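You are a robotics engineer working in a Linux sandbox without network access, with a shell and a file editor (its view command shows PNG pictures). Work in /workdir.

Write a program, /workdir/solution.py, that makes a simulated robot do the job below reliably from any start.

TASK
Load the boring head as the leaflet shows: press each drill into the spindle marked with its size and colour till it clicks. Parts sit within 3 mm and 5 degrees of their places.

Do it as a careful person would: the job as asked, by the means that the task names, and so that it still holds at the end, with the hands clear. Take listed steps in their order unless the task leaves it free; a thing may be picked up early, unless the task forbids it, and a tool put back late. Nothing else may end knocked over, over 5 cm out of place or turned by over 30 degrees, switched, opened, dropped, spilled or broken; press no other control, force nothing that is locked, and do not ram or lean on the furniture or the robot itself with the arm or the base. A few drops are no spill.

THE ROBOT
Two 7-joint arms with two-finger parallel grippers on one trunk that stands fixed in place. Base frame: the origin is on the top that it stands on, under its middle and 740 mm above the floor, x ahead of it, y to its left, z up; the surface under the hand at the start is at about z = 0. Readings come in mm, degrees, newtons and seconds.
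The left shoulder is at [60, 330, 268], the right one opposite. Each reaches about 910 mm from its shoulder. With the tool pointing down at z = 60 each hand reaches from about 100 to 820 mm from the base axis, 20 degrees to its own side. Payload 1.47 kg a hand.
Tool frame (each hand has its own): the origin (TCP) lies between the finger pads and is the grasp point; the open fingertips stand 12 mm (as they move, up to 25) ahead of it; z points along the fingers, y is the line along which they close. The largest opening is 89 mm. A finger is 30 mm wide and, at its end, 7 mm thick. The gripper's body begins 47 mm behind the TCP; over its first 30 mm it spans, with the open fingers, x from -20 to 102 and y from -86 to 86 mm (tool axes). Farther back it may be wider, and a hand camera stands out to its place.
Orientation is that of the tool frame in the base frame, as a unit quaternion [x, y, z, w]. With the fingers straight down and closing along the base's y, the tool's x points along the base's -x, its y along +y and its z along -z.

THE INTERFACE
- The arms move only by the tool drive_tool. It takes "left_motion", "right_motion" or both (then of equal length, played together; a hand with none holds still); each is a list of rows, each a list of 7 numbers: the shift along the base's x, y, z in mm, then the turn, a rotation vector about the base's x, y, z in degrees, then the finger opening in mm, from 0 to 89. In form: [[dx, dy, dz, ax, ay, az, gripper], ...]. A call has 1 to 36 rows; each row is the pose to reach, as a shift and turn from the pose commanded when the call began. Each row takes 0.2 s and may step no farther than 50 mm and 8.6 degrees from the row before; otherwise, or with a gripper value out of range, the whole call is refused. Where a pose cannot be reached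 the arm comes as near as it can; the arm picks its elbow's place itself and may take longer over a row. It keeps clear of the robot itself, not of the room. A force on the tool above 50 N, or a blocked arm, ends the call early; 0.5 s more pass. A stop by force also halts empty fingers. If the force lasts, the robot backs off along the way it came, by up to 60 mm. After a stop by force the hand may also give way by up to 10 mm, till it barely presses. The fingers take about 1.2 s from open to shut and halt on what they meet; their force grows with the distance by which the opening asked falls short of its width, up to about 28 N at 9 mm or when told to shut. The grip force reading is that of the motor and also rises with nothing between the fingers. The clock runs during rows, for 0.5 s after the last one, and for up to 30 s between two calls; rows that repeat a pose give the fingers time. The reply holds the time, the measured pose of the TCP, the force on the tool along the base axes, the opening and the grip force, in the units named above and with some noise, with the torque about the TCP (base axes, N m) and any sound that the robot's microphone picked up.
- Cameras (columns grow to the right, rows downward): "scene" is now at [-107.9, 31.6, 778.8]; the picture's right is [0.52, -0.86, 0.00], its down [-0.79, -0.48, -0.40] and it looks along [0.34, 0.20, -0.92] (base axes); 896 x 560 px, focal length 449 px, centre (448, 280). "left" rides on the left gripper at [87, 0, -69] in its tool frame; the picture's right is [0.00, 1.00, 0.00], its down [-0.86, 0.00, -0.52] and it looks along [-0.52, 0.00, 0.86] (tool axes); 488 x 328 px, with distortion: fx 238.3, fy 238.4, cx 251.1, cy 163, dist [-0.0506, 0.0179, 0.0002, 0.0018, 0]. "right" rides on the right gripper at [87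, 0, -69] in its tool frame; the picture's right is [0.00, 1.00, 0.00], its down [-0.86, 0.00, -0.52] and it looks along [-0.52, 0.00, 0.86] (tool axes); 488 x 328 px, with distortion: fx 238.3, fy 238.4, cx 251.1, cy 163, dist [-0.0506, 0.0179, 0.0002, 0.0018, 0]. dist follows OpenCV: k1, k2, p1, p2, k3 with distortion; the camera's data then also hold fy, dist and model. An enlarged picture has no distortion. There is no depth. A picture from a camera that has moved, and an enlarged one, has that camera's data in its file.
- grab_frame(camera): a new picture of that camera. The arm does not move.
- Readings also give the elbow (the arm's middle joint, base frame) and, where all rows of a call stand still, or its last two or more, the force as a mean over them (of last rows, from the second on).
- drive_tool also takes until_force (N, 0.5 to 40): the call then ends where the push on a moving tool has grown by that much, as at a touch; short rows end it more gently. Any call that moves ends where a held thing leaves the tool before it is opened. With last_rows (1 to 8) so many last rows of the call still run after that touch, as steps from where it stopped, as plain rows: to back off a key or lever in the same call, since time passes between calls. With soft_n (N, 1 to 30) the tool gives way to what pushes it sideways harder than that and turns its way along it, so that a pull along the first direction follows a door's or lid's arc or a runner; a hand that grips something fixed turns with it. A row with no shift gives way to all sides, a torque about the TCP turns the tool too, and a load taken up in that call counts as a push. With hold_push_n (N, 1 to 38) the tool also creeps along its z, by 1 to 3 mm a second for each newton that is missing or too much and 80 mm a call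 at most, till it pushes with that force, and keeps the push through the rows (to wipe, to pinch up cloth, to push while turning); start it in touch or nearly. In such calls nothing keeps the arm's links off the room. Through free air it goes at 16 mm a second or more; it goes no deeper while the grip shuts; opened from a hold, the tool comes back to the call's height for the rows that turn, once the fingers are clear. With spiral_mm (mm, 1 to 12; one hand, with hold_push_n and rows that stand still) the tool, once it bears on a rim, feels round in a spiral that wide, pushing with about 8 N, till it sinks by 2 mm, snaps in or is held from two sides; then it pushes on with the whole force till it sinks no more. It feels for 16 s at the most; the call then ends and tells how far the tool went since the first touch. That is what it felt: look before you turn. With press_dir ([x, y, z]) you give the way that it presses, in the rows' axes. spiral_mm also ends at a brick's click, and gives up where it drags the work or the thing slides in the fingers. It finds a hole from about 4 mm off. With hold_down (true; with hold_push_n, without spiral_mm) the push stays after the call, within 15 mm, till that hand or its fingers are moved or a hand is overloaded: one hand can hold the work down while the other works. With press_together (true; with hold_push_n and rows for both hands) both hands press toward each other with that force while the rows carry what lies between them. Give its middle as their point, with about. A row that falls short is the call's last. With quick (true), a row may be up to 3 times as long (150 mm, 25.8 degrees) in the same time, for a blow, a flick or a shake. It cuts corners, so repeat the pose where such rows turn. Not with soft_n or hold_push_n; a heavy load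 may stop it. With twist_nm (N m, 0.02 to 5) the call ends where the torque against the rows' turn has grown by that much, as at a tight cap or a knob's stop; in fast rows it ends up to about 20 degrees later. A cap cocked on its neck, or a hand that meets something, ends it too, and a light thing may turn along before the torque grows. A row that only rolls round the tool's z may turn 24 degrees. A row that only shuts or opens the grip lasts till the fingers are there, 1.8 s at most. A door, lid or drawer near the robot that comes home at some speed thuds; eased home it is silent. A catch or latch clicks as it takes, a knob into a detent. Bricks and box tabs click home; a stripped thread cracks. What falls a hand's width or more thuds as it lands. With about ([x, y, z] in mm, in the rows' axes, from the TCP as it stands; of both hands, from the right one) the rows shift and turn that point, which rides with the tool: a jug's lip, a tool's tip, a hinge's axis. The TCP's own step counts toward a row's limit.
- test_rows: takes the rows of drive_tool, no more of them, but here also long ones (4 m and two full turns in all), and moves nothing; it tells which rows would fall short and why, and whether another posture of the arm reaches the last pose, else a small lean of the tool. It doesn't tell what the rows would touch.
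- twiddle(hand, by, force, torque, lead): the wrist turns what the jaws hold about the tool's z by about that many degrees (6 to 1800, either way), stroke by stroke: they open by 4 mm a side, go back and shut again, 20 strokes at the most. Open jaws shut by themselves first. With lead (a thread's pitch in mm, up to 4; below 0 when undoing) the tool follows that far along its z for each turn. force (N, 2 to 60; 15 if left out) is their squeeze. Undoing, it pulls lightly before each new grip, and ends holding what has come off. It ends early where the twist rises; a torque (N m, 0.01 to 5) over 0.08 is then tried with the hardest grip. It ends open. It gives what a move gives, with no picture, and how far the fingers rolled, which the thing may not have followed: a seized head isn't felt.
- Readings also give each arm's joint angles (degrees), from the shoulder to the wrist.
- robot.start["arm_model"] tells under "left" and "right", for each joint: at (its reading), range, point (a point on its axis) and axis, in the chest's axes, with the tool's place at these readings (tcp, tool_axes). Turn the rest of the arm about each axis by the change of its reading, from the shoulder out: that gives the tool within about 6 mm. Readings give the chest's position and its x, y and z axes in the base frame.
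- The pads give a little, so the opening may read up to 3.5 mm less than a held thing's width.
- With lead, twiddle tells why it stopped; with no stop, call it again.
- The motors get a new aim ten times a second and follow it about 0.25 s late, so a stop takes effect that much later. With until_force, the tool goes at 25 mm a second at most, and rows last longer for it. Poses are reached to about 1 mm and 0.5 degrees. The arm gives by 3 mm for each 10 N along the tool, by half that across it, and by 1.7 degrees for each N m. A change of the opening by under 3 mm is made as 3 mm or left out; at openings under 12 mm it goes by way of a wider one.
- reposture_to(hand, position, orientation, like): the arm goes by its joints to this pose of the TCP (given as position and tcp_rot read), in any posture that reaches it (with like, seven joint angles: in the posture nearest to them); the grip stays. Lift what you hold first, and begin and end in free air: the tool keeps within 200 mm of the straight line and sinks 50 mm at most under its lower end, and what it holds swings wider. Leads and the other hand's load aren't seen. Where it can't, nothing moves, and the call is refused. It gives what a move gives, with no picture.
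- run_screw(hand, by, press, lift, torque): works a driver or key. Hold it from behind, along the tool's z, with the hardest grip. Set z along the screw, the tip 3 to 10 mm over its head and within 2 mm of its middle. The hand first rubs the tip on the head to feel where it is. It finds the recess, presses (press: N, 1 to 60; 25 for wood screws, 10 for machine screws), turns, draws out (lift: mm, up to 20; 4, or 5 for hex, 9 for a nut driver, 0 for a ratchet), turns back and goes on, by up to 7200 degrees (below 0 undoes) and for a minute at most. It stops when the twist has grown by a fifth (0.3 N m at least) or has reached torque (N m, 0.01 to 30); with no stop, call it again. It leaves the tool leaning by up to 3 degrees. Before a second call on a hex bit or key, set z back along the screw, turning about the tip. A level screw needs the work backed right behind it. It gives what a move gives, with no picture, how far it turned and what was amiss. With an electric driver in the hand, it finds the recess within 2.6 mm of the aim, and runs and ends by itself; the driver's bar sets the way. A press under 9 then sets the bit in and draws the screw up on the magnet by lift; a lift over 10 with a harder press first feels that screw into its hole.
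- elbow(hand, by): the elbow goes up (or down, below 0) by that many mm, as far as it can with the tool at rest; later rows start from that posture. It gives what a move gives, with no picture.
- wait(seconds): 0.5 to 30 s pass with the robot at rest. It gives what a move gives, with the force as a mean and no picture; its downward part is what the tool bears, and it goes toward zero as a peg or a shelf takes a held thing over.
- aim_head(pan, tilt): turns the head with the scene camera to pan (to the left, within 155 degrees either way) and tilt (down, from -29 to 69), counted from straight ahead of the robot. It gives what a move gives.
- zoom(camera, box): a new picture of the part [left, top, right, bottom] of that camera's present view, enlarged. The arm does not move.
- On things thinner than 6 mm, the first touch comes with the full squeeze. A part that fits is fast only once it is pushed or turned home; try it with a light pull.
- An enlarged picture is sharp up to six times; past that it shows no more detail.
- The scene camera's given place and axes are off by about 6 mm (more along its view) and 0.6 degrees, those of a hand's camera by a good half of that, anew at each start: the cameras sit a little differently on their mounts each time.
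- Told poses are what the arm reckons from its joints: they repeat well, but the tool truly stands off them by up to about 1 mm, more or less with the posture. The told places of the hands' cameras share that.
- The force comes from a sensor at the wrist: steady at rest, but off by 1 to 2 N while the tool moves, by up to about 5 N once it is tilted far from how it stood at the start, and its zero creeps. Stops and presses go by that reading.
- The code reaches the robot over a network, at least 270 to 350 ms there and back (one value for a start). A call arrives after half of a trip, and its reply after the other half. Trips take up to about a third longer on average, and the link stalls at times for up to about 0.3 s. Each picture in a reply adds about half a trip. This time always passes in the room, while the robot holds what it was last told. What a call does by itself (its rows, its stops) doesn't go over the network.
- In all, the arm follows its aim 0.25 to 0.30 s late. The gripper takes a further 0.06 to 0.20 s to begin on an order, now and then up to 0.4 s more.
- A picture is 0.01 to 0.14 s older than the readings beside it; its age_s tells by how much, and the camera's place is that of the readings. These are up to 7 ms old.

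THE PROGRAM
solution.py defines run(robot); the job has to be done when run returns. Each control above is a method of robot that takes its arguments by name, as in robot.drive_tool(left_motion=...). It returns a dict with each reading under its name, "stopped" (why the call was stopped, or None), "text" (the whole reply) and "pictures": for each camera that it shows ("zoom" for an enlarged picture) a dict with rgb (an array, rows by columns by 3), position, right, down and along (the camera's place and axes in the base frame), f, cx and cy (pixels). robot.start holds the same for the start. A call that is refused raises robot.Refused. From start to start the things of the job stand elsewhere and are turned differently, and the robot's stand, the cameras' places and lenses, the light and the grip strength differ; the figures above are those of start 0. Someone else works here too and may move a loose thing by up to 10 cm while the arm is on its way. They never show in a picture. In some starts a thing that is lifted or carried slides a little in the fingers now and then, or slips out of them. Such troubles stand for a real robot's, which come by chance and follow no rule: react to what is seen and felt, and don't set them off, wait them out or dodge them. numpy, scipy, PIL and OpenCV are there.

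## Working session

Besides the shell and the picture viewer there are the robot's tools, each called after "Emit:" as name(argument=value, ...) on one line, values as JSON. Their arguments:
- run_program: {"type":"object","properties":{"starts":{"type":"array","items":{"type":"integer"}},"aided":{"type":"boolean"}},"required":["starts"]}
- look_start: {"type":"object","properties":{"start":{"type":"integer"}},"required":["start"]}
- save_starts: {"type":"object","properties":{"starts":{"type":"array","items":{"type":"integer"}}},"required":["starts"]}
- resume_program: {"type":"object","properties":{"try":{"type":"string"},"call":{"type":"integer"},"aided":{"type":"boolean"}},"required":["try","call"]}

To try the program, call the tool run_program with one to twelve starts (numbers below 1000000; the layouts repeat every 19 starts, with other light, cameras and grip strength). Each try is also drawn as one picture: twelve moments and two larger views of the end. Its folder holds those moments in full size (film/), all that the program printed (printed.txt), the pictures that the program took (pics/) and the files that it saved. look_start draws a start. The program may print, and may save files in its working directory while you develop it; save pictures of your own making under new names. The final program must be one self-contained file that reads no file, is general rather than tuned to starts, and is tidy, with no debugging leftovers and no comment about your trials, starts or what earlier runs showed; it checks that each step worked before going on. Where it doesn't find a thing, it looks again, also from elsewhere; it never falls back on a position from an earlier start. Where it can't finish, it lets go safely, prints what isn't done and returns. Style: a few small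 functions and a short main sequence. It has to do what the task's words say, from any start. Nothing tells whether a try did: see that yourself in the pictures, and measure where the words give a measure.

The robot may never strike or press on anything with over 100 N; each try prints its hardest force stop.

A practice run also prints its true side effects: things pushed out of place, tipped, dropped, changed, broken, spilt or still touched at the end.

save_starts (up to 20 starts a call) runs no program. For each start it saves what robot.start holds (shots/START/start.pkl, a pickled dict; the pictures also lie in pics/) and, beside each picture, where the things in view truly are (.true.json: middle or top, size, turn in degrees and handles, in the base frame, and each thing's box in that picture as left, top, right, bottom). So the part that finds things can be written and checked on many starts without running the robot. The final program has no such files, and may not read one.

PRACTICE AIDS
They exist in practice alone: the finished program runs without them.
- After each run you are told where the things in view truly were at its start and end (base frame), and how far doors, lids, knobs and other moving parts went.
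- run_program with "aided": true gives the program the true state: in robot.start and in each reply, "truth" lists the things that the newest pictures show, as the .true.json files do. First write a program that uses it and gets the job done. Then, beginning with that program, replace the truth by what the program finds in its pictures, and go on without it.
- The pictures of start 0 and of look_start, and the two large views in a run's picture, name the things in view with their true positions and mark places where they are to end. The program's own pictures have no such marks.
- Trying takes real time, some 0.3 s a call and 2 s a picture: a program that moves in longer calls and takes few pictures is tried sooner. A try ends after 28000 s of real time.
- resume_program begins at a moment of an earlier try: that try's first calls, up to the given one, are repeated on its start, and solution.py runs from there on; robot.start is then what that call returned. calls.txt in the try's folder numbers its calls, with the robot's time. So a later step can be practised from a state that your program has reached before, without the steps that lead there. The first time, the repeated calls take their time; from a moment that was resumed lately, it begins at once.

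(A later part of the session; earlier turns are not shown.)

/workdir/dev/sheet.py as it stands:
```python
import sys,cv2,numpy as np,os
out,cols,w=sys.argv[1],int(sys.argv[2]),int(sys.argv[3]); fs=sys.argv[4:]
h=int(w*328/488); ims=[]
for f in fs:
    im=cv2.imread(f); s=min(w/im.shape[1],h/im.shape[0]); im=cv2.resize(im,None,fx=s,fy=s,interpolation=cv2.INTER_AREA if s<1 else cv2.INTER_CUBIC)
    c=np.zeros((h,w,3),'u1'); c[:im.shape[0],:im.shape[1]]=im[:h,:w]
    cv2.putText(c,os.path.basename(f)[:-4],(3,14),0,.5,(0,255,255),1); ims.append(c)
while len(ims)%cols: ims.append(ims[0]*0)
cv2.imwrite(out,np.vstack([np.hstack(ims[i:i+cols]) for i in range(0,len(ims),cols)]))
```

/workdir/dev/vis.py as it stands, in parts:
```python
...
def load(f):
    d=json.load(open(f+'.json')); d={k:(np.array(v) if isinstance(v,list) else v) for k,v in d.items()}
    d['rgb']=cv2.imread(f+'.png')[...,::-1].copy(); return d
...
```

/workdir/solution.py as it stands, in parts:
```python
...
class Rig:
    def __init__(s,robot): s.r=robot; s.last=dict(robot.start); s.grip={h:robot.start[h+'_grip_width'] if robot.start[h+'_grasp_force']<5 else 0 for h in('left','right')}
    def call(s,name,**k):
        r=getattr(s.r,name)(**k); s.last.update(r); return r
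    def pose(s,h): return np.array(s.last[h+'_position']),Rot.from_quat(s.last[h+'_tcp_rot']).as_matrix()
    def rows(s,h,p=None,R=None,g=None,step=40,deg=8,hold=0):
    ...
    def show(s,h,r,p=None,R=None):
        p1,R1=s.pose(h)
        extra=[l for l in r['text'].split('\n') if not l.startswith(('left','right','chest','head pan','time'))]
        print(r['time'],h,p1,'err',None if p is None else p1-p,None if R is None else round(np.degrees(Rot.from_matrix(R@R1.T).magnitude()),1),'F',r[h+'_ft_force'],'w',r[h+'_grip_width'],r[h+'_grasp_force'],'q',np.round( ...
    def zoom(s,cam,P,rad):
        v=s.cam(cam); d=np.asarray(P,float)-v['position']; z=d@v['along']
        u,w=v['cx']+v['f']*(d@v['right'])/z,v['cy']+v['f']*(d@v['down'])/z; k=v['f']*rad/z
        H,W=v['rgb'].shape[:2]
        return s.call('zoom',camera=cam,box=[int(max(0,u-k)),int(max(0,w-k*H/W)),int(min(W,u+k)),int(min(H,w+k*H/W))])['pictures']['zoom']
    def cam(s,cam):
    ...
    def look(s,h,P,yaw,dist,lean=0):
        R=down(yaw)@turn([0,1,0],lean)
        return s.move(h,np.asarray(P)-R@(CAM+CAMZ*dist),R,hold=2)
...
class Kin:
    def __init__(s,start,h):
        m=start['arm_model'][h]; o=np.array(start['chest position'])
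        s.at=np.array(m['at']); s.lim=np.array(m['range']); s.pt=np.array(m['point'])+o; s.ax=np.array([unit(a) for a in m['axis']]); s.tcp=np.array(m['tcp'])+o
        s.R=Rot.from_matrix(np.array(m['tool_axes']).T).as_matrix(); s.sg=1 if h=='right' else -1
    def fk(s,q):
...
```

```bash
cd /workdir/dev; cat > a_geom.py <<'E'
"""Load the boring head: press each drill into its spindle, in the leaflet's order.

Things are found by fitting their outlines to the edges in pictures. A lying drill is
lifted by its shank with the right hand and handed to the left one, which takes it from
the tip's side and presses it home. Units are mm, degrees and newtons; a pose is a 4 x 4
matrix in the base frame.
"""
from collections import namedtuple
from dataclasses import dataclass
from functools import lru_cache
from itertools import product

import cv2
import numpy as np
from numpy.linalg import inv, norm
from scipy.ndimage import map_coordinates
from scipy.optimize import least_squares
from scipy.spatial.transform import Rotation

X, Y, Z = np.eye(3)
BASE = np.eye(4)


class Setback(Exception):
    """A step did not work; it may work after a new look."""


# ---------------------------------------------------------------- poses and solids

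Solid = namedtuple("Solid", "pose half is_round")


def unit(vectors):
    return vectors / (norm(vectors, axis=-1, keepdims=True) + 1e-12)


def shift(x=0.0, y=0.0, z=0.0):
    pose = np.eye(4)
    pose[:3, 3] = x, y, z
    return pose


def turn(axis, degrees=1.0):
    pose = np.eye(4)
    pose[:3, :3] = cv2.Rodrigues(np.radians(degrees) * np.asarray(axis, float))[0]
    return pose


def frame(origin, z, x):
    """The pose at origin with that z axis, and its x axis as near to x as can be."""
    z = unit(np.asarray(z, float))
    y = unit(np.cross(z, x))
    pose = shift(*origin)
    pose[:3, :3] = np.column_stack([np.cross(y, z), y, z])
    return pose


def heading(degrees):
    return turn(Z, degrees)[:3, 0]


def place(pose):
    return pose[:3, 3]


def axis(pose):
    return pose[:3, 2]


def apply(pose, points):
    return np.asarray(points, float) @ pose[:3, :3].T + place(pose)


def step_between(start, goal):
    """The shift and the rotation vector, in base axes, that lead from start to goal."""
    rotation = Rotation.from_matrix(goal[:3, :3] @ start[:3, :3].T)
    return np.r_[place(goal) - place(start), rotation.as_rotvec(degrees=True)]


def apart(a, b):
    return norm(place(a) - place(b))


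def angle(a, b):
    return np.degrees(np.arccos(np.clip(unit(a) @ unit(b), -1, 1)))


def box(pose, xs, ys, zs, is_round=False):
    spans = np.array([xs, ys, zs], float)
    return Solid(pose @ shift(*spans.mean(1)), np.ptp(spans, axis=1) / 2, is_round)


def rod(pose, radius, low, high):
    return box(pose, (-radius, radius), (-radius, radius), (low, high), True)


def distances(points, solids):
    """How far each point is from the nearest solid; below zero inside one."""
    nearest = np.full(len(points), 1000.0)
    for solid in solids:
        local = (points - place(solid.pose)) @ solid.pose[:3, :3]
        beyond = np.abs(local) - solid.half
        if solid.is_round:
            beyond = np.c_[np.hypot(local[:, 0], local[:, 1]) - solid.half[0], beyond[:, 2]]
        gap = norm(np.maximum(beyond, 0), axis=1) + np.minimum(beyond.max(1), 0)
        nearest = np.minimum(nearest, gap)
    return nearest


def hidden(eye, points, solids):
    """Which points have a solid between them and the eye."""
    covered = np.zeros(len(points), bool)
    for solid in solids:
        origin = apply(inv(solid.pose), eye)
        rays = (points - eye) @ solid.pose[:3, :3] + 1e-9
        walls = np.stack([(side * solid.half - origin) / rays for side in (-1, 1)])
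        enter, leave = walls.min(0).max(1), walls.max(0).min(1)
        covered |= (enter < leave) & (enter > 0) & (enter < 1)
    return covered


def skin(solids, spacing):
    """Points all over the faces of the solids' boxes."""
    points = []
    for solid in solids:
        ticks = [np.linspace(-1, 1, int(np.ceil(2 * half / spacing)) + 1) for half in solid.half]
        grid = np.array(list(product(*ticks)))
        points.append(apply(solid.pose, grid[np.abs(grid).max(1) == 1] * solid.half))
    return np.vstack(points)


E
cat > b_shapes.py <<'E'
# ---------------------------------------------------------------- the shapes of things

RED, BLACK, WOOD, WHITE, STEEL = range(5)  # what lies on the inner side of an edge

# A drill's frame has its origin in the middle of the collar and z toward the tip.
SHANK_END, COLLAR, SHANK_RADIUS, COLLAR_RADIUS = -28.0, 10.0, 5.0, 10.0
BAND = (-5.0, 4.0)
Kind = namedtuple("Kind", "name colour stem stem_end cutter tip resting_pitch")
THICK = Kind("black 8 mm drill", BLACK, 4.0, 53.0, 4.0, 57.0, 0)
THIN_RED = Kind("red 5 mm drill", RED, 2.5, 37.0, 2.5, 41.0, 0)
THIN_BLACK = Kind("black 5 mm drill", BLACK, 2.5, 37.0, 2.5, 41.0, 0)
CAM = Kind("red 15 mm borer", RED, 5.0, 36.0, 7.5, 47.0, -4)
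HINGE = Kind("black 35 mm borer", BLACK, 5.0, 40.0, 17.5, 51.0, 8)
KINDS = (THICK, THIN_RED, THIN_BLACK, CAM, HINGE)

# The leaflet's steps: a spindle, counted from the left, and the drill that its mark asks for.
LEAFLET = ((0, THICK), (4, THICK), (1, THIN_RED), (3, THIN_RED), (2, THIN_BLACK), (5, CAM),
           (6, HINGE))
SPINDLES = np.array([[0, 96 - 32 * number, 90] for number in range(7)], float)
BLOCK_HOLES = np.array([[27.5 if n % 2 else -27.5, 75 - 25 * n, 30] for n in range(7)])
LEAFLET_LEAN = 27

TABLE = box(BASE, (-2000, 2000), (-2000, 2000), (-200, 0))
TRUNK = [rod(BASE, 48, 0, 85), box(BASE, (-110, 74), (-29, 29), (80, 106)),
         box(shift(z=95) @ turn(Y, -11), (-20, 20), (-20, 20), (0, 600)),
         rod(shift(60, 330), 66, 0, 200), rod(shift(60, -330), 66, 0, 200)]


def head_solids(pose):
    bolts = [rod(pose @ shift(x, y), 5.5, 8, 12) for x in (-38, 38) for y in (-138, 138)]
    return bolts + [box(pose, (-50, 50), (-150, 150), (0, 8)),
                    box(pose, (-28, 28), (-120, 120), (0, 68)),
                    box(pose, (28, 54), (-16, 16), (0, 55)),
                    box(pose, (-12, 12), (-108, 108), (0, 90))]


def block_solids(pose):
    return [box(pose, (-52, 52), (-100, 100), (0, 30))]


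def leaflet_solids(pose):
    return [box(pose @ turn(Y, LEAFLET_LEAN), (0, 60), (-210, 210), (0, 297))]


def drill_solids(kind, pose):
    return [rod(pose, SHANK_RADIUS, SHANK_END, 0), rod(pose, COLLAR_RADIUS, -COLLAR, COLLAR),
            rod(pose, kind.stem, 0, kind.stem_end), rod(pose, kind.cutter, kind.stem_end, kind.tip)]


def fingertips(opening):
    """How far the fingertips stand ahead of the TCP; they swing on 55 mm links."""
    return np.sqrt(55 ** 2 - (opening / 2 - 9) ** 2) - 29.9


def finger_solids(pose, opening):
    tip, face = fingertips(opening), opening / 2
    parts = ((15.5, 0, 7, tip - 40, tip), (10, 7, 14.3, tip - 40, tip - 7),
             (15, 3, 30, tip - 53, tip - 37), (15, 3, 47, tip - 75, tip - 52))
    return [box(pose, (-width, width), (side * (face + inner), side * (face + outer)), zs)
            for side in (-1, 1) for width, inner, outer, *zs in parts]


def palm_solids(pose):
    """The gripper's body, its plug and its camera."""
    return [box(pose, (-24, 32), (-53, 53), (-80, -47)), box(pose, (-38, 38), (-55, 55), (-200, -80)),
            box(pose, (-56, -38), (-20, 20), (-122, -78)), box(pose, (38, 110), (-16, 16), (-125, -62))]


@lru_cache(None)
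def hand_points(opening, spacing):
    return np.vstack([skin(finger_solids(BASE, opening), spacing), skin(palm_solids(BASE), 20)])


# An outline has one row for each point of an edge: its place, the edge's direction, the
# direction out of the face that it bounds, and that face's colour.

def straight(start, end, outward, colour, count):
    start, end = np.array(start, float), np.array(end, float)
    return np.array([[*point, *unit(end - start), *outward, colour]
                     for point in np.linspace(start, end, count)])


def arc(centre, radius, angles, colour, outward=None):
    rays = np.c_[np.cos(angles), np.sin(angles), 0 * angles]
    return np.c_[centre + radius * rays, np.cross(Z, rays),
                 rays if outward is None else 0 * rays + outward, np.full(len(rays), colour)]


def circle(centre, radius, colour, count):
    return arc(centre, radius, np.linspace(0, 2 * np.pi, count, endpoint=False), colour)


def moved(pose, outline):
    rotation = pose[:3, :3].T
    return np.c_[apply(pose, outline[:, :3]), outline[:, 3:6] @ rotation,
                 outline[:, 6:9] @ rotation, outline[:, 9]]


def head_outline(eye):
    """The base plate and the round marks on the front, each in its colour."""
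    marks = [moved(frame([-28, SPINDLES[number, 1], 48], -X, Z), circle(0, 11, kind.colour, 8))
             for number, kind in LEAFLET]
    ends = [straight([-46, 150 * side, 8], [46, 150 * side, 8], side * Y, BLACK, 8) for side in (-1, 1)]
    return np.vstack([*marks, *ends, straight([-50, -145, 0], [-50, 145, 0], -X, BLACK, 16)])


def bore_outline(eye):
    return np.vstack([circle(top - 2.5 * Z, 5.2, BLACK, 20) for top in SPINDLES])


def block_outline(eye):
    sides = []
    for outward, depth, width in ((X, 52, 95), (-X, 52, 95), (Y, 100, 47), (-Y, 100, 47)):
        middle = outward * depth + Z * (0 if eye @ outward > depth else 30)
        across = np.cross(Z, outward) * width
        sides.append(straight(middle - across, middle + across, outward, WOOD, width // 4))
    return np.vstack(sides + [circle(hole, 5.5, BLACK, 8) for hole in BLOCK_HOLES])


def leaflet_outline(eye):
    sides = [straight([0, 210 * side, 8], [0, 210 * side, 290], side * Y, WHITE, 12) for side in (-1, 1)]
    ends = [straight([0, -200, z], [0, 200, z], way * Z, WHITE, 16) for z, way in ((0, -1), (297, 1))]
    return moved(turn(Y, LEAFLET_LEAN), np.vstack(sides + ends))


def flanks(eye, radius, low, high, colour, count):
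    """The two lines that bound a cylinder round the z axis, as seen from the eye."""
    facing = np.degrees(np.arctan2(eye[1], eye[0]))
    spread = np.degrees(np.arccos(min(1, radius / norm(eye[:2]))))
    return np.vstack([straight(out * radius + low * Z, out * radius + high * Z, out, colour, count)
                      for out in (heading(facing - spread), heading(facing + spread))])


def drill_outline(kind, eye):
    """The edges of the painted parts that the drill's own wider parts leave in view."""
    front = np.arctan2(eye[1], eye[0]) + np.linspace(-1.1, 1.1, 11)
    slant = eye[2] / (norm(eye[:2]) + 1)
    parts = [arc(BAND[0] * Z, COLLAR_RADIUS, front, kind.colour, -Z),
             arc(BAND[1] * Z, COLLAR_RADIUS, front, kind.colour, Z),
             flanks(eye, COLLAR_RADIUS, BAND[0] + 1.5, BAND[1] - 1.5, kind.colour, 5)]
    low = COLLAR + 2 + max(0, -slant) * np.sqrt(COLLAR_RADIUS ** 2 - kind.stem ** 2)
    high = kind.stem_end - 1.5 - max(0, slant) * np.sqrt(kind.cutter ** 2 - kind.stem ** 2)
    if kind.cutter == kind.stem:
        parts += [flanks(eye, kind.stem * 0.88, min(low, high), high, kind.colour, 14),
                  arc(kind.stem_end * Z, kind.stem * 0.7, front[3:8], kind.colour, Z)]
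    else:
        parts += [flanks(eye, kind.stem, low, max(low, high), kind.colour, 11),
                  flanks(eye, kind.cutter * 0.95, kind.stem_end + 2, kind.tip - 3, kind.colour, 4)]
    return np.vstack(parts)


def finger_outline(eye):
    """The wide open fingers as the hand's own camera sees them."""
    tip, face = fingertips(89), 44.4
    edges = [straight([-15, face, tip - 32], [-15, face, tip - 5], -X, BLACK, 16),
             straight([-12, face, tip - 1], [12, face, tip - 1], Z, BLACK, 16),
             straight([16, face + 7, tip - 32], [16, face + 7, tip - 5], Y, BLACK, 16)]
    return np.vstack([moved(np.diag([1, side, 1, 1]), np.vstack(edges)) for side in (-1, 1)])


E
cat > c_vision.py <<'E'
# ---------------------------------------------------------------- seeing

def camera_pose(picture):
    return frame(picture["position"], picture["along"], picture["right"])


class View:
    """An enlarged picture, its camera's corrected pose and the robot's parts that are in the way."""

    def __init__(self, picture, correction, blockers):
        self.pose = camera_pose(picture) @ correction
        self.focal = picture["f"]
        self.centre = np.array([picture["cx"], picture["cy"]]) - 0.5
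        self.blockers = blockers
        smooth = cv2.GaussianBlur(picture["rgb"].astype(np.float32), (0, 0), 0.7)
        (red, green, blue), light = np.moveaxis(smooth, 2, 0), smooth.max(2)
        self.layers = np.stack([red - 2 * green + blue, -light, 2 * (green - blue), light, light])
        self.size = np.array(light.shape[::-1])

    def project(self, points):
        local = (points - place(self.pose)) @ self.pose[:3, :3]
        return self.centre + self.focal * local[..., :2] / np.maximum(local[..., 2:], 1)

    def shows(self, points, solids=()):
        pixels = self.project(points)
        inside = np.all((pixels > 3) & (pixels < self.size - 4), axis=1)
        return inside & ~hidden(place(self.pose), points, [*self.blockers, *solids])

    def read(self, colours, points):
        pixels = np.clip(np.rint(self.project(points)), 0, self.size - 1).astype(int)
        return self.layers[colours, pixels[..., 1], pixels[..., 0]]

    def contrast(self, outline, origins, gap):
        """How well the outline, set at each of the origins, parts its colours from the rest."""
        points, out = origins[:, None] + outline[:, :3], outline[:, 6:9] * gap
        colours = outline[:, 9].astype(int)
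        drop = self.read(colours, points - out) - self.read(colours, points + out)
        return np.tanh(drop / (0.25 * self.layers[WHITE, ::8, ::8].mean())).mean(1)

    def edges(self, outline, reach):
        """For each outline point: the nearest strong edge's pixel, its normal (mm a pixel), its strength."""
        points, colours = outline[:, :3], outline[:, 9:]
        pixels = self.project(points)
        normals = unit(self.project(points + outline[:, 3:6]) - pixels)[:, ::-1] * [1, -1]
        outward = self.project(points + outline[:, 6:9]) - pixels
        normals *= np.where(np.sum(normals * outward, 1, keepdims=True) < 0, -1, 1)
        scale = self.focal / max(20, np.mean((points - place(self.pose)) @ axis(self.pose)))
        span = max(reach * scale, 1.5)
        offsets = np.arange(-int(4 * span) - 6, int(4 * span) + 7) / 4
        columns, rows = np.moveaxis(pixels[:, None] + normals[:, None] * offsets[:, None], 2, 0)
        profile = map_coordinates(self.layers, [colours + 0 * rows, rows, columns], order=1, mode="nearest")
        light = map_coordinates(self.layers[WHITE], [rows, columns], order=1, mode="nearest")
        drop = profile[:, :-12] - profile[:, 12:] + profile[:, 4:-8] - profile[:, 8:-4]
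        drop = np.where(colours == STEEL, np.abs(drop), drop) / (light.mean(1, keepdims=True) + 15)
        best = np.argmax(drop * (1 - 0.5 * (offsets[6:-6] / span) ** 2), axis=1)
        strength = np.clip((drop[np.arange(len(best)), best] - 0.08) / 0.2, 0, 1)
        return pixels + normals * offsets[6 + best, None], normals / scale, strength


def match(shape, pose, view, solids, reach):
    """The shape's points that the view shows (in its own frame) with their edges, and their share."""
    outline = shape(apply(inv(pose), place(view.pose)))
    shown = view.shows(apply(pose, outline[:, :3]), solids)
    pixels, normals, strength = view.edges(moved(pose, outline), reach)
    return outline[shown, :3], pixels[shown], normals[shown], strength[shown], shown.mean()


def fit(shape, guess, views, spread, reaches, solids=()):
    """The pose near the guess at which the shape's outline lies best on the pictures' edges.

    spread tells how far the guess may be off along and about each of its own axes.
    """
    def posed(change):
        change = change * spread
        return guess @ shift(*change[:3]) @ turn(change[3:])

    def misfit(change, matches, slack):
        pose, errors = posed(change), [change * min(1, 0.6 / slack)]
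        for view, (points, pixels, normals, strength, _) in zip(views, matches):
            off = np.sum((view.project(apply(pose, points)) - pixels) * normals, 1) / slack
            errors.append(strength * np.sign(off) * np.sqrt(np.log1p(off ** 2)))
        return np.concatenate(errors)

    change = np.zeros(6)
    for reach in reaches:
        matches = [match(shape, posed(change), view, solids, reach) for view in views]
        change = least_squares(misfit, change, args=(matches, reach / 3), method="lm", ftol=1e-3).x
    return posed(change)


def support(shape, pose, view, solids, slack):
    """The share of the outline in view that lies on an edge, and the share that is in view."""
    points, pixels, normals, strength, share = match(shape, pose, view, solids, 1.5 * slack)
    off = np.sum((view.project(apply(pose, points)) - pixels) * normals, 1)
    return np.sum(strength * (np.abs(off) < slack)) / max(1, len(off)), share


def search(shape, view, origins, turns, gap, count=1):
    """The few best poses, well apart, of all that the origins and the turns make up."""
    toward_eye = place(view.pose) - origins.mean(0)
    scores = np.array([view.contrast(moved(turned, shape(toward_eye @ turned[:3, :3])), origins, gap)
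                       for turned in turns])
    found = []
    for _ in range(count):
        way, spot = np.unravel_index(np.argmax(scores), scores.shape)
        if scores[way, spot] < 0.25:
            break
        found.append(shift(*origins[spot]) @ turns[way])
        scores[:, norm(origins - origins[spot], axis=1) < 8 * gap] = 0
    return found


def grid(xs, ys, spacing):
    return np.array(list(product(np.arange(*xs, spacing), np.arange(*ys, spacing), [0.0])))


def find_standing(shape, view, origins, yaws, gap, solids=()):
    """The pose of a large thing that stands on the table, or None."""
    origins = origins[view.shows(origins)]
    if len(origins) == 0:
        return None
    for guess in search(shape, view, origins, [turn(Z, yaw) for yaw in yaws], gap):
        pose = fit(shape, guess, [view], [10, 10, 5, 0, 0, 5], (2 * gap, gap, 4, 3), solids)
        if support(shape, pose, view, solids, 3)[0] > 0.5:
            return pose
    return None


E
cat > d_arm.py <<'E'
# ---------------------------------------------------------------- moving

class Chain:
    """The kinematics of one arm."""

    def __init__(self, start, side):
        model, chest = start["arm_model"][side], np.array(start["chest position"])
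        self.rest, self.limits = np.array(model["at"]), np.array(model["range"]) + [4, -4]
        self.points, self.axes = np.array(model["point"]) + chest, unit(np.array(model["axis"]))
        self.tool = frame(chest + model["tcp"], model["tool_axes"][2], model["tool_axes"][0])

    def forward(self, joints):
        """The tool's pose, and a point on each joint's axis with its direction."""
        pose, points, axes = BASE, [], []
        for point, direction, change in zip(self.points, self.axes, joints - self.rest):
            points.append(apply(pose, point))
            axes.append(pose[:3, :3] @ direction)
            swing = turn(direction, change)
            swing[:3, 3] = point - swing[:3, :3] @ point
            pose = pose @ swing
        return pose @ self.tool, np.array(points), np.array(axes)

    def solve(self, goal, seed):
        """Joint angles near the seed, and with its elbow swing, that reach the goal, or None."""
        joints = np.array(seed, float)
        for _ in range(25):
            pose, points, axes = self.forward(joints)
            error = step_between(pose, goal) / np.repeat([5.0, 1.0], 3)
            if np.abs(error).max() < 0.1:
                joints[6] = (joints[6] + 180) % 360 - 180
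                return joints if abs(joints[6]) < self.limits[6, 1] - 6 else None
            rates = np.vstack([np.radians(np.cross(axes, place(pose) - points)).T / 5, axes.T])
            rates[:, 2] = 0
            change = rates.T @ np.linalg.solve(rates @ rates.T + 1e-3 * np.eye(6), error)
            joints += change * min(1, 40 / np.abs(change[:6]).max())
            joints[:6] = np.clip(joints[:6], *self.limits[:6].T)
        return None

    def postures(self, goal):
        """Postures with the elbow up that reach the goal."""
        wrist = place(goal) - 240 * axis(goal) - self.points[0]
        facing = np.degrees(np.arctan2(wrist[1], wrist[0])) * self.axes[0, 2]
        for swing in (0, -25, 25):
            seed = np.array([facing - swing, -20, swing, 130, 0, 70, 0])
            pose, _, axes = self.forward(seed)
            seed[6] = step_between(pose, goal)[3:] @ axes[6]
            joints = self.solve(goal, seed)
            if joints is not None:
                yield joints

    def links(self, joints):
        """Points along the middle of the forearm and the wrist."""
        pose, points, _ = self.forward(joints)
        return np.vstack([np.linspace(points[3], points[5], 7), place(pose) - 235 * axis(pose)])


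def folded(joints):
    """The posture, facing the same way, with the hand drawn in high above the table."""
    return np.array([joints[0] + 0.7 * joints[2], -48, 0, 131, 0, 97, joints[6]])


class Arm:
    """One arm with its gripper and its camera."""

    LINK_RADIUS = 60

    def __init__(self, robot, side):
        self.robot, self.side, self.reply = robot, side, robot.start
        self.chain = Chain(robot.start, side)
        self.mount = inv(self.pose) @ camera_pose(robot.start["pictures"][side])
        self.correction = BASE
        self.opening = 89.0
        self.load = None  # the drill in the hand, with its pose in the tool's frame
        self.other = None

    @property
    def pose(self):
        rotation = Rotation.from_quat(self.reply[self.side + "_tcp_rot"]).as_rotvec(degrees=True)
        return shift(*self.reply[self.side + "_position"]) @ turn(rotation)

    @property
    def joints(self):
        return np.array(self.reply[self.side + "_joint angles"])

    @property
    def width(self):
        return self.reply[self.side + "_grip_width"]

    def solids(self):
        reach = (-0.8 * self.LINK_RADIUS, 0.8 * self.LINK_RADIUS)
        links = [box(shift(*point), reach, reach, reach) for point in self.chain.links(self.joints)]
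        return finger_solids(self.pose, self.width) + palm_solids(self.pose) + links

    def rows(self, goal, stride=35, rest=1):
        step = step_between(self.pose, goal)
        count = int(np.clip(np.ceil(max(norm(step[:3]) / stride, norm(step[3:]) / 7)), 1, 36 - rest))
        rows = [[*(step * min(1, row / count)).tolist(), float(self.opening)]
                for row in range(1, count + rest + 1)]
        return {self.side + "_motion": rows}

    def line(self, goal, stride=35, rest=1, **options):
        """Go straight toward the goal; True if nothing stopped the hand."""
        self.reply = self.robot.drive_tool(**self.rows(goal, stride, rest), **options)
        return self.reply["stopped"] is None

    def settle(self, goal, stride=35):
        """Go straight to the goal and take out what error is left."""
        for _ in range(3):
            if not self.line(goal, stride) or apart(self.pose, goal) < 0.5:
                break
        if apart(self.pose, goal) > 2.5:
            raise Setback(f"the {self.side} hand did not get to its place")

    def grip(self, opening):
        self.opening = float(opening)
        self.reply = self.robot.drive_tool(**{self.side + "_motion": [[0] * 6 + [self.opening]]})

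    def room(self, joints, solids):
        """The least distance of the hand, its load and the forearm from the solids."""
        points = hand_points(10 * int(np.ceil(self.width / 10)), 20)
        if self.load:
            points = np.vstack([points, skin(self.load.solids(), 20)])
        hand = distances(apply(self.chain.forward(joints)[0], points), solids).min()
        return min(hand, distances(self.chain.links(joints), solids).min() - self.LINK_RADIUS)

    def way_is_clear(self, start, end, solids):
        """Whether the even swing of all joints keeps off the solids and near the straight line."""
        path = np.linspace(start, end, 3 + int(np.abs((end - start) * [3, 3, 2, 2, 1, 1, 0.6]).max() / 7))
        places = np.array([place(self.chain.forward(joints)[0]) for joints in path])
        chord = np.linspace(places[0], places[-1], 30)
        stray = norm(places[:, None] - chord, axis=2).min(1).max()
        if stray > 150 or places[:, 2].min() < chord[:, 2].min() - 35:
            return False
        margin = min(25, self.room(start, solids) - 3, self.room(end, solids) - 3)
        return all(self.room(joints, solids) > margin for joints in path[1:-1])

    def route(self, end, solids):
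        """Postures that lead clear of the solids to the end posture, or None."""
        def lifted(joints):
            return self.chain.solve(shift(z=110) @ self.chain.forward(joints)[0], joints)

        start = self.joints
        stops = [lifted(start), folded(start), folded((start + end) / 2), folded(end), lifted(end), end]
        stops, route = [stop for stop in stops if stop is not None], [start]
        while stops:
            ahead = next((n for n in reversed(range(len(stops)))
                          if self.way_is_clear(route[-1], stops[n], solids)), None)
            if ahead is None:
                return None
            route.append(stops[ahead])
            stops = stops[ahead + 1:]
        return route[1:]

    def travel(self, goal, solids, margin=15, then=None):
        """Go round the solids to the goal, in a posture from which `then` is in reach; False if no way."""
        solids = [TABLE, *TRUNK, *solids, *self.other.solids()]
        for end in self.chain.postures(goal):
            if self.room(end, solids) < margin:
                continue
            if then is not None and self.chain.solve(then, end) is None:
                continue
            route = self.route(end, solids)
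            if route and all(self.take_posture(joints) for joints in route):
                return True
        return False

    def take_posture(self, joints):
        goal = self.chain.forward(joints)[0]
        try:
            self.reply = self.robot.reposture_to(
                hand=self.side, position=place(goal).tolist(), like=joints.tolist(),
                orientation=Rotation.from_matrix(goal[:3, :3]).as_quat().tolist())
        except self.robot.Refused:
            return False
        return apart(self.pose, goal) < 10

    def park(self, solids):
        side = 1 if self.side == "left" else -1
        goal = frame([290, 440 * side, 330], -Z, X) @ turn(Y, 20)
        if apart(self.pose, goal) > 5 and not self.travel(goal, solids):
            raise Setback(f"the {self.side} arm found no way to the side")

    def photo(self, target, radius):
        """An enlarged view of what lies within the radius of the target."""
        picture = enlarge(self.robot, self.side, self.pose @ self.mount @ self.correction, target, radius)
        return View(picture, self.correction, finger_solids(self.pose, self.width))


def enlarge(robot, camera, pose, target, radius):
    lens = robot.start["pictures"][camera]
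    size = np.array(lens["rgb"].shape[1::-1])
    *across, depth = apply(inv(pose), target)
    scale = lens["f"] / max(depth, 20)
    half = size * min(0.5, radius * scale / size[1])
    middle = np.clip(np.array(across) * scale + [lens["cx"], lens["cy"]], half, size - half)
    corners = [int(round(value)) for value in (*(middle - half), *(middle + half))]
    return robot.zoom(camera=camera, box=corners)["pictures"]["zoom"]


E
cat a_geom.py b_shapes.py c_vision.py d_arm.py - > ../solution.py <<'E'
import pickle
def run(robot):
    L,R=Arm(robot,'left'),Arm(robot,'right'); L.other,R.other=R,L; out={}
    for a in (L,R):
        p=place(a.pose); a.line(shift(min(0,350-p[0]),0,380-p[2])@a.pose)
    for a in (L,R): a.park([])
    robot.aim_head(pan=0,tilt=60)
    s=robot.grab_frame(camera='scene'); sp=s['pictures']['scene']; out['truth']=robot.start['truth']
    out['scene']=sp
    out['z']=[enlarge(robot,'scene',camera_pose(sp),t,r) for t,r in (([250,20,0],300),)]
    for a in (L,R):
        a.reply=robot.wait(seconds=0.5)
        out[a.side]=(a.pose,[enlarge(robot,a.side,a.pose@a.mount,apply(a.pose,[0,sd*48,-5]),30) for sd in (-1,1)])
    pickle.dump(out,open('d.pkl','wb'))
E
```

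```text
(no output)
```

Emit:
run_program(starts=[19,20,21,26,32,34], aided=true)

```text
start 19: the program ran to its end; ended at 16 s after 13 calls; force stops 0; side effects: none; picture: runs/010_start19/film.png
truly, at the start (base frame, mm): thick drill middle [198.0, 16.0, 55.0], turned -89.0 degrees; thin drill middle [346.0, 58.0, 10.0], turned -125.0 degrees; thin drill middle [171.0, -115.0, 10.0], turned -79.0 degrees; thin drill middle [331.0, -63.0, 10.0], turned 4.0 degrees; thick drill middle [253.0, 42.0, 55.0], turned -89.0 degrees; cam borer middle [305.0, 119.0, 10.0], turned 76.0 degrees; hinge borer middle [107.0, -73.0, 13.0], turned 14.0 degrees; boring head leaflet middle [513.0, 134.0, 133.0], turned -93.0 degrees; drill block middle [226.0, -9.0, 15.0], turned -89.0 degrees; torch middle [490.0, -280.0, 22.0], turned -110.0 degrees; chuck box middle [610.0, -210.0, 25.0], turned -86.0 degrees
truly, at the end (base frame, mm): thick drill middle [198.0, 16.0, 55.0], turned -89.0 degrees; thin drill middle [346.0, 58.0, 10.0], turned -125.0 degrees; thin drill middle [171.0, -115.0, 10.0], turned -79.0 degrees; thin drill middle [331.0, -63.0, 10.0], turned 4.0 degrees; thick drill middle [253.0, 42.0, 55.0], turned -89.0 degrees; cam borer middle [305.0, 119.0, 10.0], turned 76.0 degrees; hinge borer middle [107.0, -73.0, 13.0], turned 14.0 degrees; torch middle [490.0, -280.0, 22.0], turned -110.0 degrees; folding rule middle [450.0, 670.0, 17.0], turned -78.0 degrees; boring head leaflet middle [513.0, 134.0, 133.0], turned -93.0 degrees

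start 20: the program ran to its end; ended at 17 s after 13 calls; force stops 0; side effects: none; picture: runs/010_start20/film.png
truly, at the start (base frame, mm): thick drill middle [211.0, -96.0, 55.0], turned -76.0 degrees; thin drill middle [340.0, -195.0, 10.0], turned -145.0 degrees; thin drill middle [188.0, 40.0, 18.0], turned 3.0 degrees; thin drill middle [217.0, -250.0, 10.0], turned -9.0 degrees; thick drill middle [258.0, -59.0, 55.0], turned -76.0 degrees; cam borer middle [121.0, 4.0, 10.0], turned 95.0 degrees; hinge borer middle [147.0, -150.0, 13.0], turned 95.0 degrees; boring head leaflet middle [547.0, 121.0, 133.0], turned -88.0 degrees; torch middle [490.0, -380.0, 22.0], turned -110.0 degrees; drill block middle [244.0, -114.0, 15.0], turned -76.0 degrees; chuck box middle [610.0, -310.0, 25.0], turned -86.0 degrees; collet box middle [610.0, -460.0, 20.0], turned -97.0 degrees
truly, at the end (base frame, mm): thick drill middle [211.0, -96.0, 55.0], turned -76.0 degrees; thin drill middle [340.0, -195.0, 10.0], turned -145.0 degrees; thin drill middle [188.0, 40.0, 18.0], turned 3.0 degrees; thin drill middle [217.0, -250.0, 10.0], turned -9.0 degrees; thick drill middle [258.0, -59.0, 55.0], turned -76.0 degrees; cam borer middle [121.0, 4.0, 10.0], turned 95.0 degrees; hinge borer middle [147.0, -150.0, 13.0], turned 95.0 degrees; torch middle [490.0, -380.0, 22.0], turned -110.0 degrees; folding rule middle [450.0, 570.0, 17.0], turned -78.0 degrees; stop pin box middle [610.0, 430.0, 23.0], turned -95.0 degrees; collet box middle [610.0, -460.0, 20.0], turned -97.0 degrees

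start 21: the program ran to its end; ended at 18 s after 13 calls; force stops 0; side effects: none; picture: runs/010_start21/film.png
truly, at the start (base frame, mm): thick drill middle [193.0, 25.0, 55.0], turned -90.0 degrees; thin drill middle [286.0, 57.0, 10.0], turned 105.0 degrees; thin drill middle [152.0, 144.0, 10.0], turned -176.0 degrees; thin drill middle [131.0, -18.0, 10.0], turned -175.0 degrees; thick drill middle [248.0, 50.0, 55.0], turned -90.0 degrees; cam borer middle [320.0, -82.0, 10.0], turned -65.0 degrees; hinge borer middle [127.0, 42.0, 13.0], turned -175.0 degrees; boring head leaflet middle [448.0, 230.0, 133.0], turned -99.0 degrees; drill block middle [220.0, 0.0, 15.0], turned -90.0 degrees; stop pin box middle [610.0, 530.0, 23.0], turned -95.0 degrees; folding rule middle [450.0, 670.0, 17.0], turned -78.0 degrees
truly, at the end (base frame, mm): thick drill middle [193.0, 25.0, 55.0], turned -90.0 degrees; thin drill middle [286.0, 57.0, 10.0], turned 105.0 degrees; thin drill middle [152.0, 144.0, 10.0], turned -176.0 degrees; thin drill middle [131.0, -18.0, 10.0], turned -175.0 degrees; thick drill middle [248.0, 50.0, 55.0], turned -90.0 degrees; cam borer middle [320.0, -82.0, 10.0], turned -65.0 degrees; hinge borer middle [127.0, 42.0, 13.0], turned -175.0 degrees; boring head leaflet middle [448.0, 230.0, 133.0], turned -99.0 degrees; torch middle [490.0, -280.0, 22.0], turned -110.0 degrees; folding rule middle [450.0, 670.0, 17.0], turned -78.0 degrees

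start 26: the program ran to its end; ended at 18 s after 13 calls; force stops 0; side effects: none; picture: runs/010_start26/film.png
truly, at the start (base frame, mm): thick drill middle [192.0, 25.0, 55.0], turned -90.0 degrees; thin drill middle [315.0, 66.0, 10.0], turned -7.0 degrees; thin drill middle [106.0, 6.0, 10.0], turned -56.0 degrees; thin drill middle [104.0, -84.0, 10.0], turned -4.0 degrees; thick drill middle [247.0, 50.0, 55.0], turned -90.0 degrees; cam borer middle [297.0, -134.0, 10.0], turned -128.0 degrees; hinge borer middle [292.0, -14.0, 13.0], turned 14.0 degrees; boring head leaflet middle [503.0, 131.0, 133.0], turned -88.0 degrees; chuck box middle [610.0, -210.0, 25.0], turned -86.0 degrees; torch middle [490.0, -280.0, 22.0], turned -110.0 degrees; drill block middle [220.0, 0.0, 15.0], turned -90.0 degrees
truly, at the end (base frame, mm): thick drill middle [192.0, 25.0, 55.0], turned -90.0 degrees; thin drill middle [315.0, 66.0, 10.0], turned -7.0 degrees; thin drill middle [106.0, 6.0, 10.0], turned -56.0 degrees; thin drill middle [104.0, -84.0, 10.0], turned -4.0 degrees; thick drill middle [247.0, 50.0, 55.0], turned -90.0 degrees; cam borer middle [297.0, -134.0, 10.0], turned -128.0 degrees; hinge borer middle [292.0, -14.0, 13.0], turned 14.0 degrees; torch middle [490.0, -280.0, 22.0], turned -110.0 degrees; folding rule middle [450.0, 670.0, 17.0], turned -78.0 degrees; boring head leaflet middle [503.0, 131.0, 133.0], turned -88.0 degrees

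start 32: the program ran to its end; ended at 19 s after 13 calls; force stops 0; side effects: none; picture: runs/010_start32/film.png
truly, at the start (base frame, mm): thick drill middle [142.0, -125.0, 55.0], turned -90.0 degrees; thin drill middle [142.0, -225.0, 47.0], turned 125.0 degrees; thin drill middle [252.0, -127.0, 10.0], turned 58.0 degrees; thin drill middle [115.0, -31.0, 10.0], turned 167.0 degrees; thick drill middle [197.0, -100.0, 55.0], turned -90.0 degrees; cam borer middle [186.0, -290.0, 10.0], turned -24.0 degrees; hinge borer middle [35.0, -179.0, 13.0], turned 32.0 degrees; boring head leaflet middle [482.0, 26.0, 133.0], turned -87.0 degrees; torch middle [440.0, -430.0, 22.0], turned -110.0 degrees; collet box middle [560.0, -510.0, 20.0], turned -97.0 degrees; chuck box middle [560.0, -360.0, 25.0], turned -86.0 degrees
truly, at the end (base frame, mm): thick drill middle [142.0, -125.0, 55.0], turned -90.0 degrees; thin drill middle [142.0, -225.0, 47.0], turned 125.0 degrees; thin drill middle [252.0, -127.0, 10.0], turned 58.0 degrees; thin drill middle [115.0, -31.0, 10.0], turned 167.0 degrees; thick drill middle [197.0, -100.0, 55.0], turned -90.0 degrees; cam borer middle [186.0, -290.0, 10.0], turned -24.0 degrees; hinge borer middle [35.0, -179.0, 13.0], turned 32.0 degrees; folding rule middle [400.0, 520.0, 17.0], turned -78.0 degrees; torch middle [440.0, -430.0, 22.0], turned -110.0 degrees; stop pin box middle [560.0, 380.0, 23.0], turned -95.0 degrees; chuck box middle [560.0, -360.0, 25.0], turned -86.0 degrees; steel parts dish middle [530.0, 560.0, 21.0], turned -90.0 degrees; collet box middle [560.0, -510.0, 20.0], turned -97.0 degrees; drill block middle [170.0, -150.0, 15.0], turned -90.0 degrees

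start 34: the program ran to its end; ended at 19 s after 13 calls; force stops 0; side effects: none; picture: runs/010_start34/film.png
truly, at the start (base frame, mm): thick drill middle [212.0, 109.0, 55.0], turned -86.0 degrees; thin drill middle [114.0, 70.0, 10.0], turned 64.0 degrees; thin drill middle [315.0, -9.0, 10.0], turned -106.0 degrees; thin drill middle [313.0, 102.0, 10.0], turned -106.0 degrees; thick drill middle [265.0, 137.0, 55.0], turned -86.0 degrees; cam borer middle [326.0, 55.0, 10.0], turned -52.0 degrees; hinge borer middle [117.0, -46.0, 13.0], turned -173.0 degrees; boring head leaflet middle [510.0, 250.0, 133.0], turned -96.0 degrees; stop pin box middle [610.0, 580.0, 23.0], turned -95.0 degrees; folding rule middle [450.0, 720.0, 17.0], turned -78.0 degrees; drill block middle [241.0, 86.0, 15.0], turned -86.0 degrees; steel parts dish middle [580.0, 760.0, 21.0], turned -90.0 degrees; torch middle [490.0, -230.0, 22.0], turned -110.0 degrees; chuck box middle [610.0, -160.0, 25.0], turned -86.0 degrees
truly, at the end (base frame, mm): thick drill middle [212.0, 109.0, 55.0], turned -86.0 degrees; thin drill middle [114.0, 70.0, 10.0], turned 64.0 degrees; thin drill middle [315.0, -9.0, 10.0], turned -106.0 degrees; thin drill middle [313.0, 102.0, 10.0], turned -106.0 degrees; thick drill middle [265.0, 137.0, 55.0], turned -86.0 degrees; cam borer middle [326.0, 55.0, 10.0], turned -52.0 degrees; hinge borer middle [117.0, -46.0, 13.0], turned -173.0 degrees; boring head leaflet middle [510.0, 250.0, 133.0], turned -96.0 degrees; torch middle [490.0, -230.0, 22.0], turned -110.0 degrees; small roller middle [270.0, -730.0, 24.0], turned -90.0 degrees; paint brush middle [460.0, -650.0, 8.0], turned -98.0 degrees; duct tape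 middle [590.0, -570.0, 24.0], turned -90.0 degrees; folding rule middle [450.0, 720.0, 17.0], turned -78.0 degrees
```

```bash
cd /workdir; python3 dev/sheet.py dev/s.png 3 530 $(for s in 34 26; do ls runs/*start$s/pics/*.png | tail -n +4; done)
```

```text
(no output)
```

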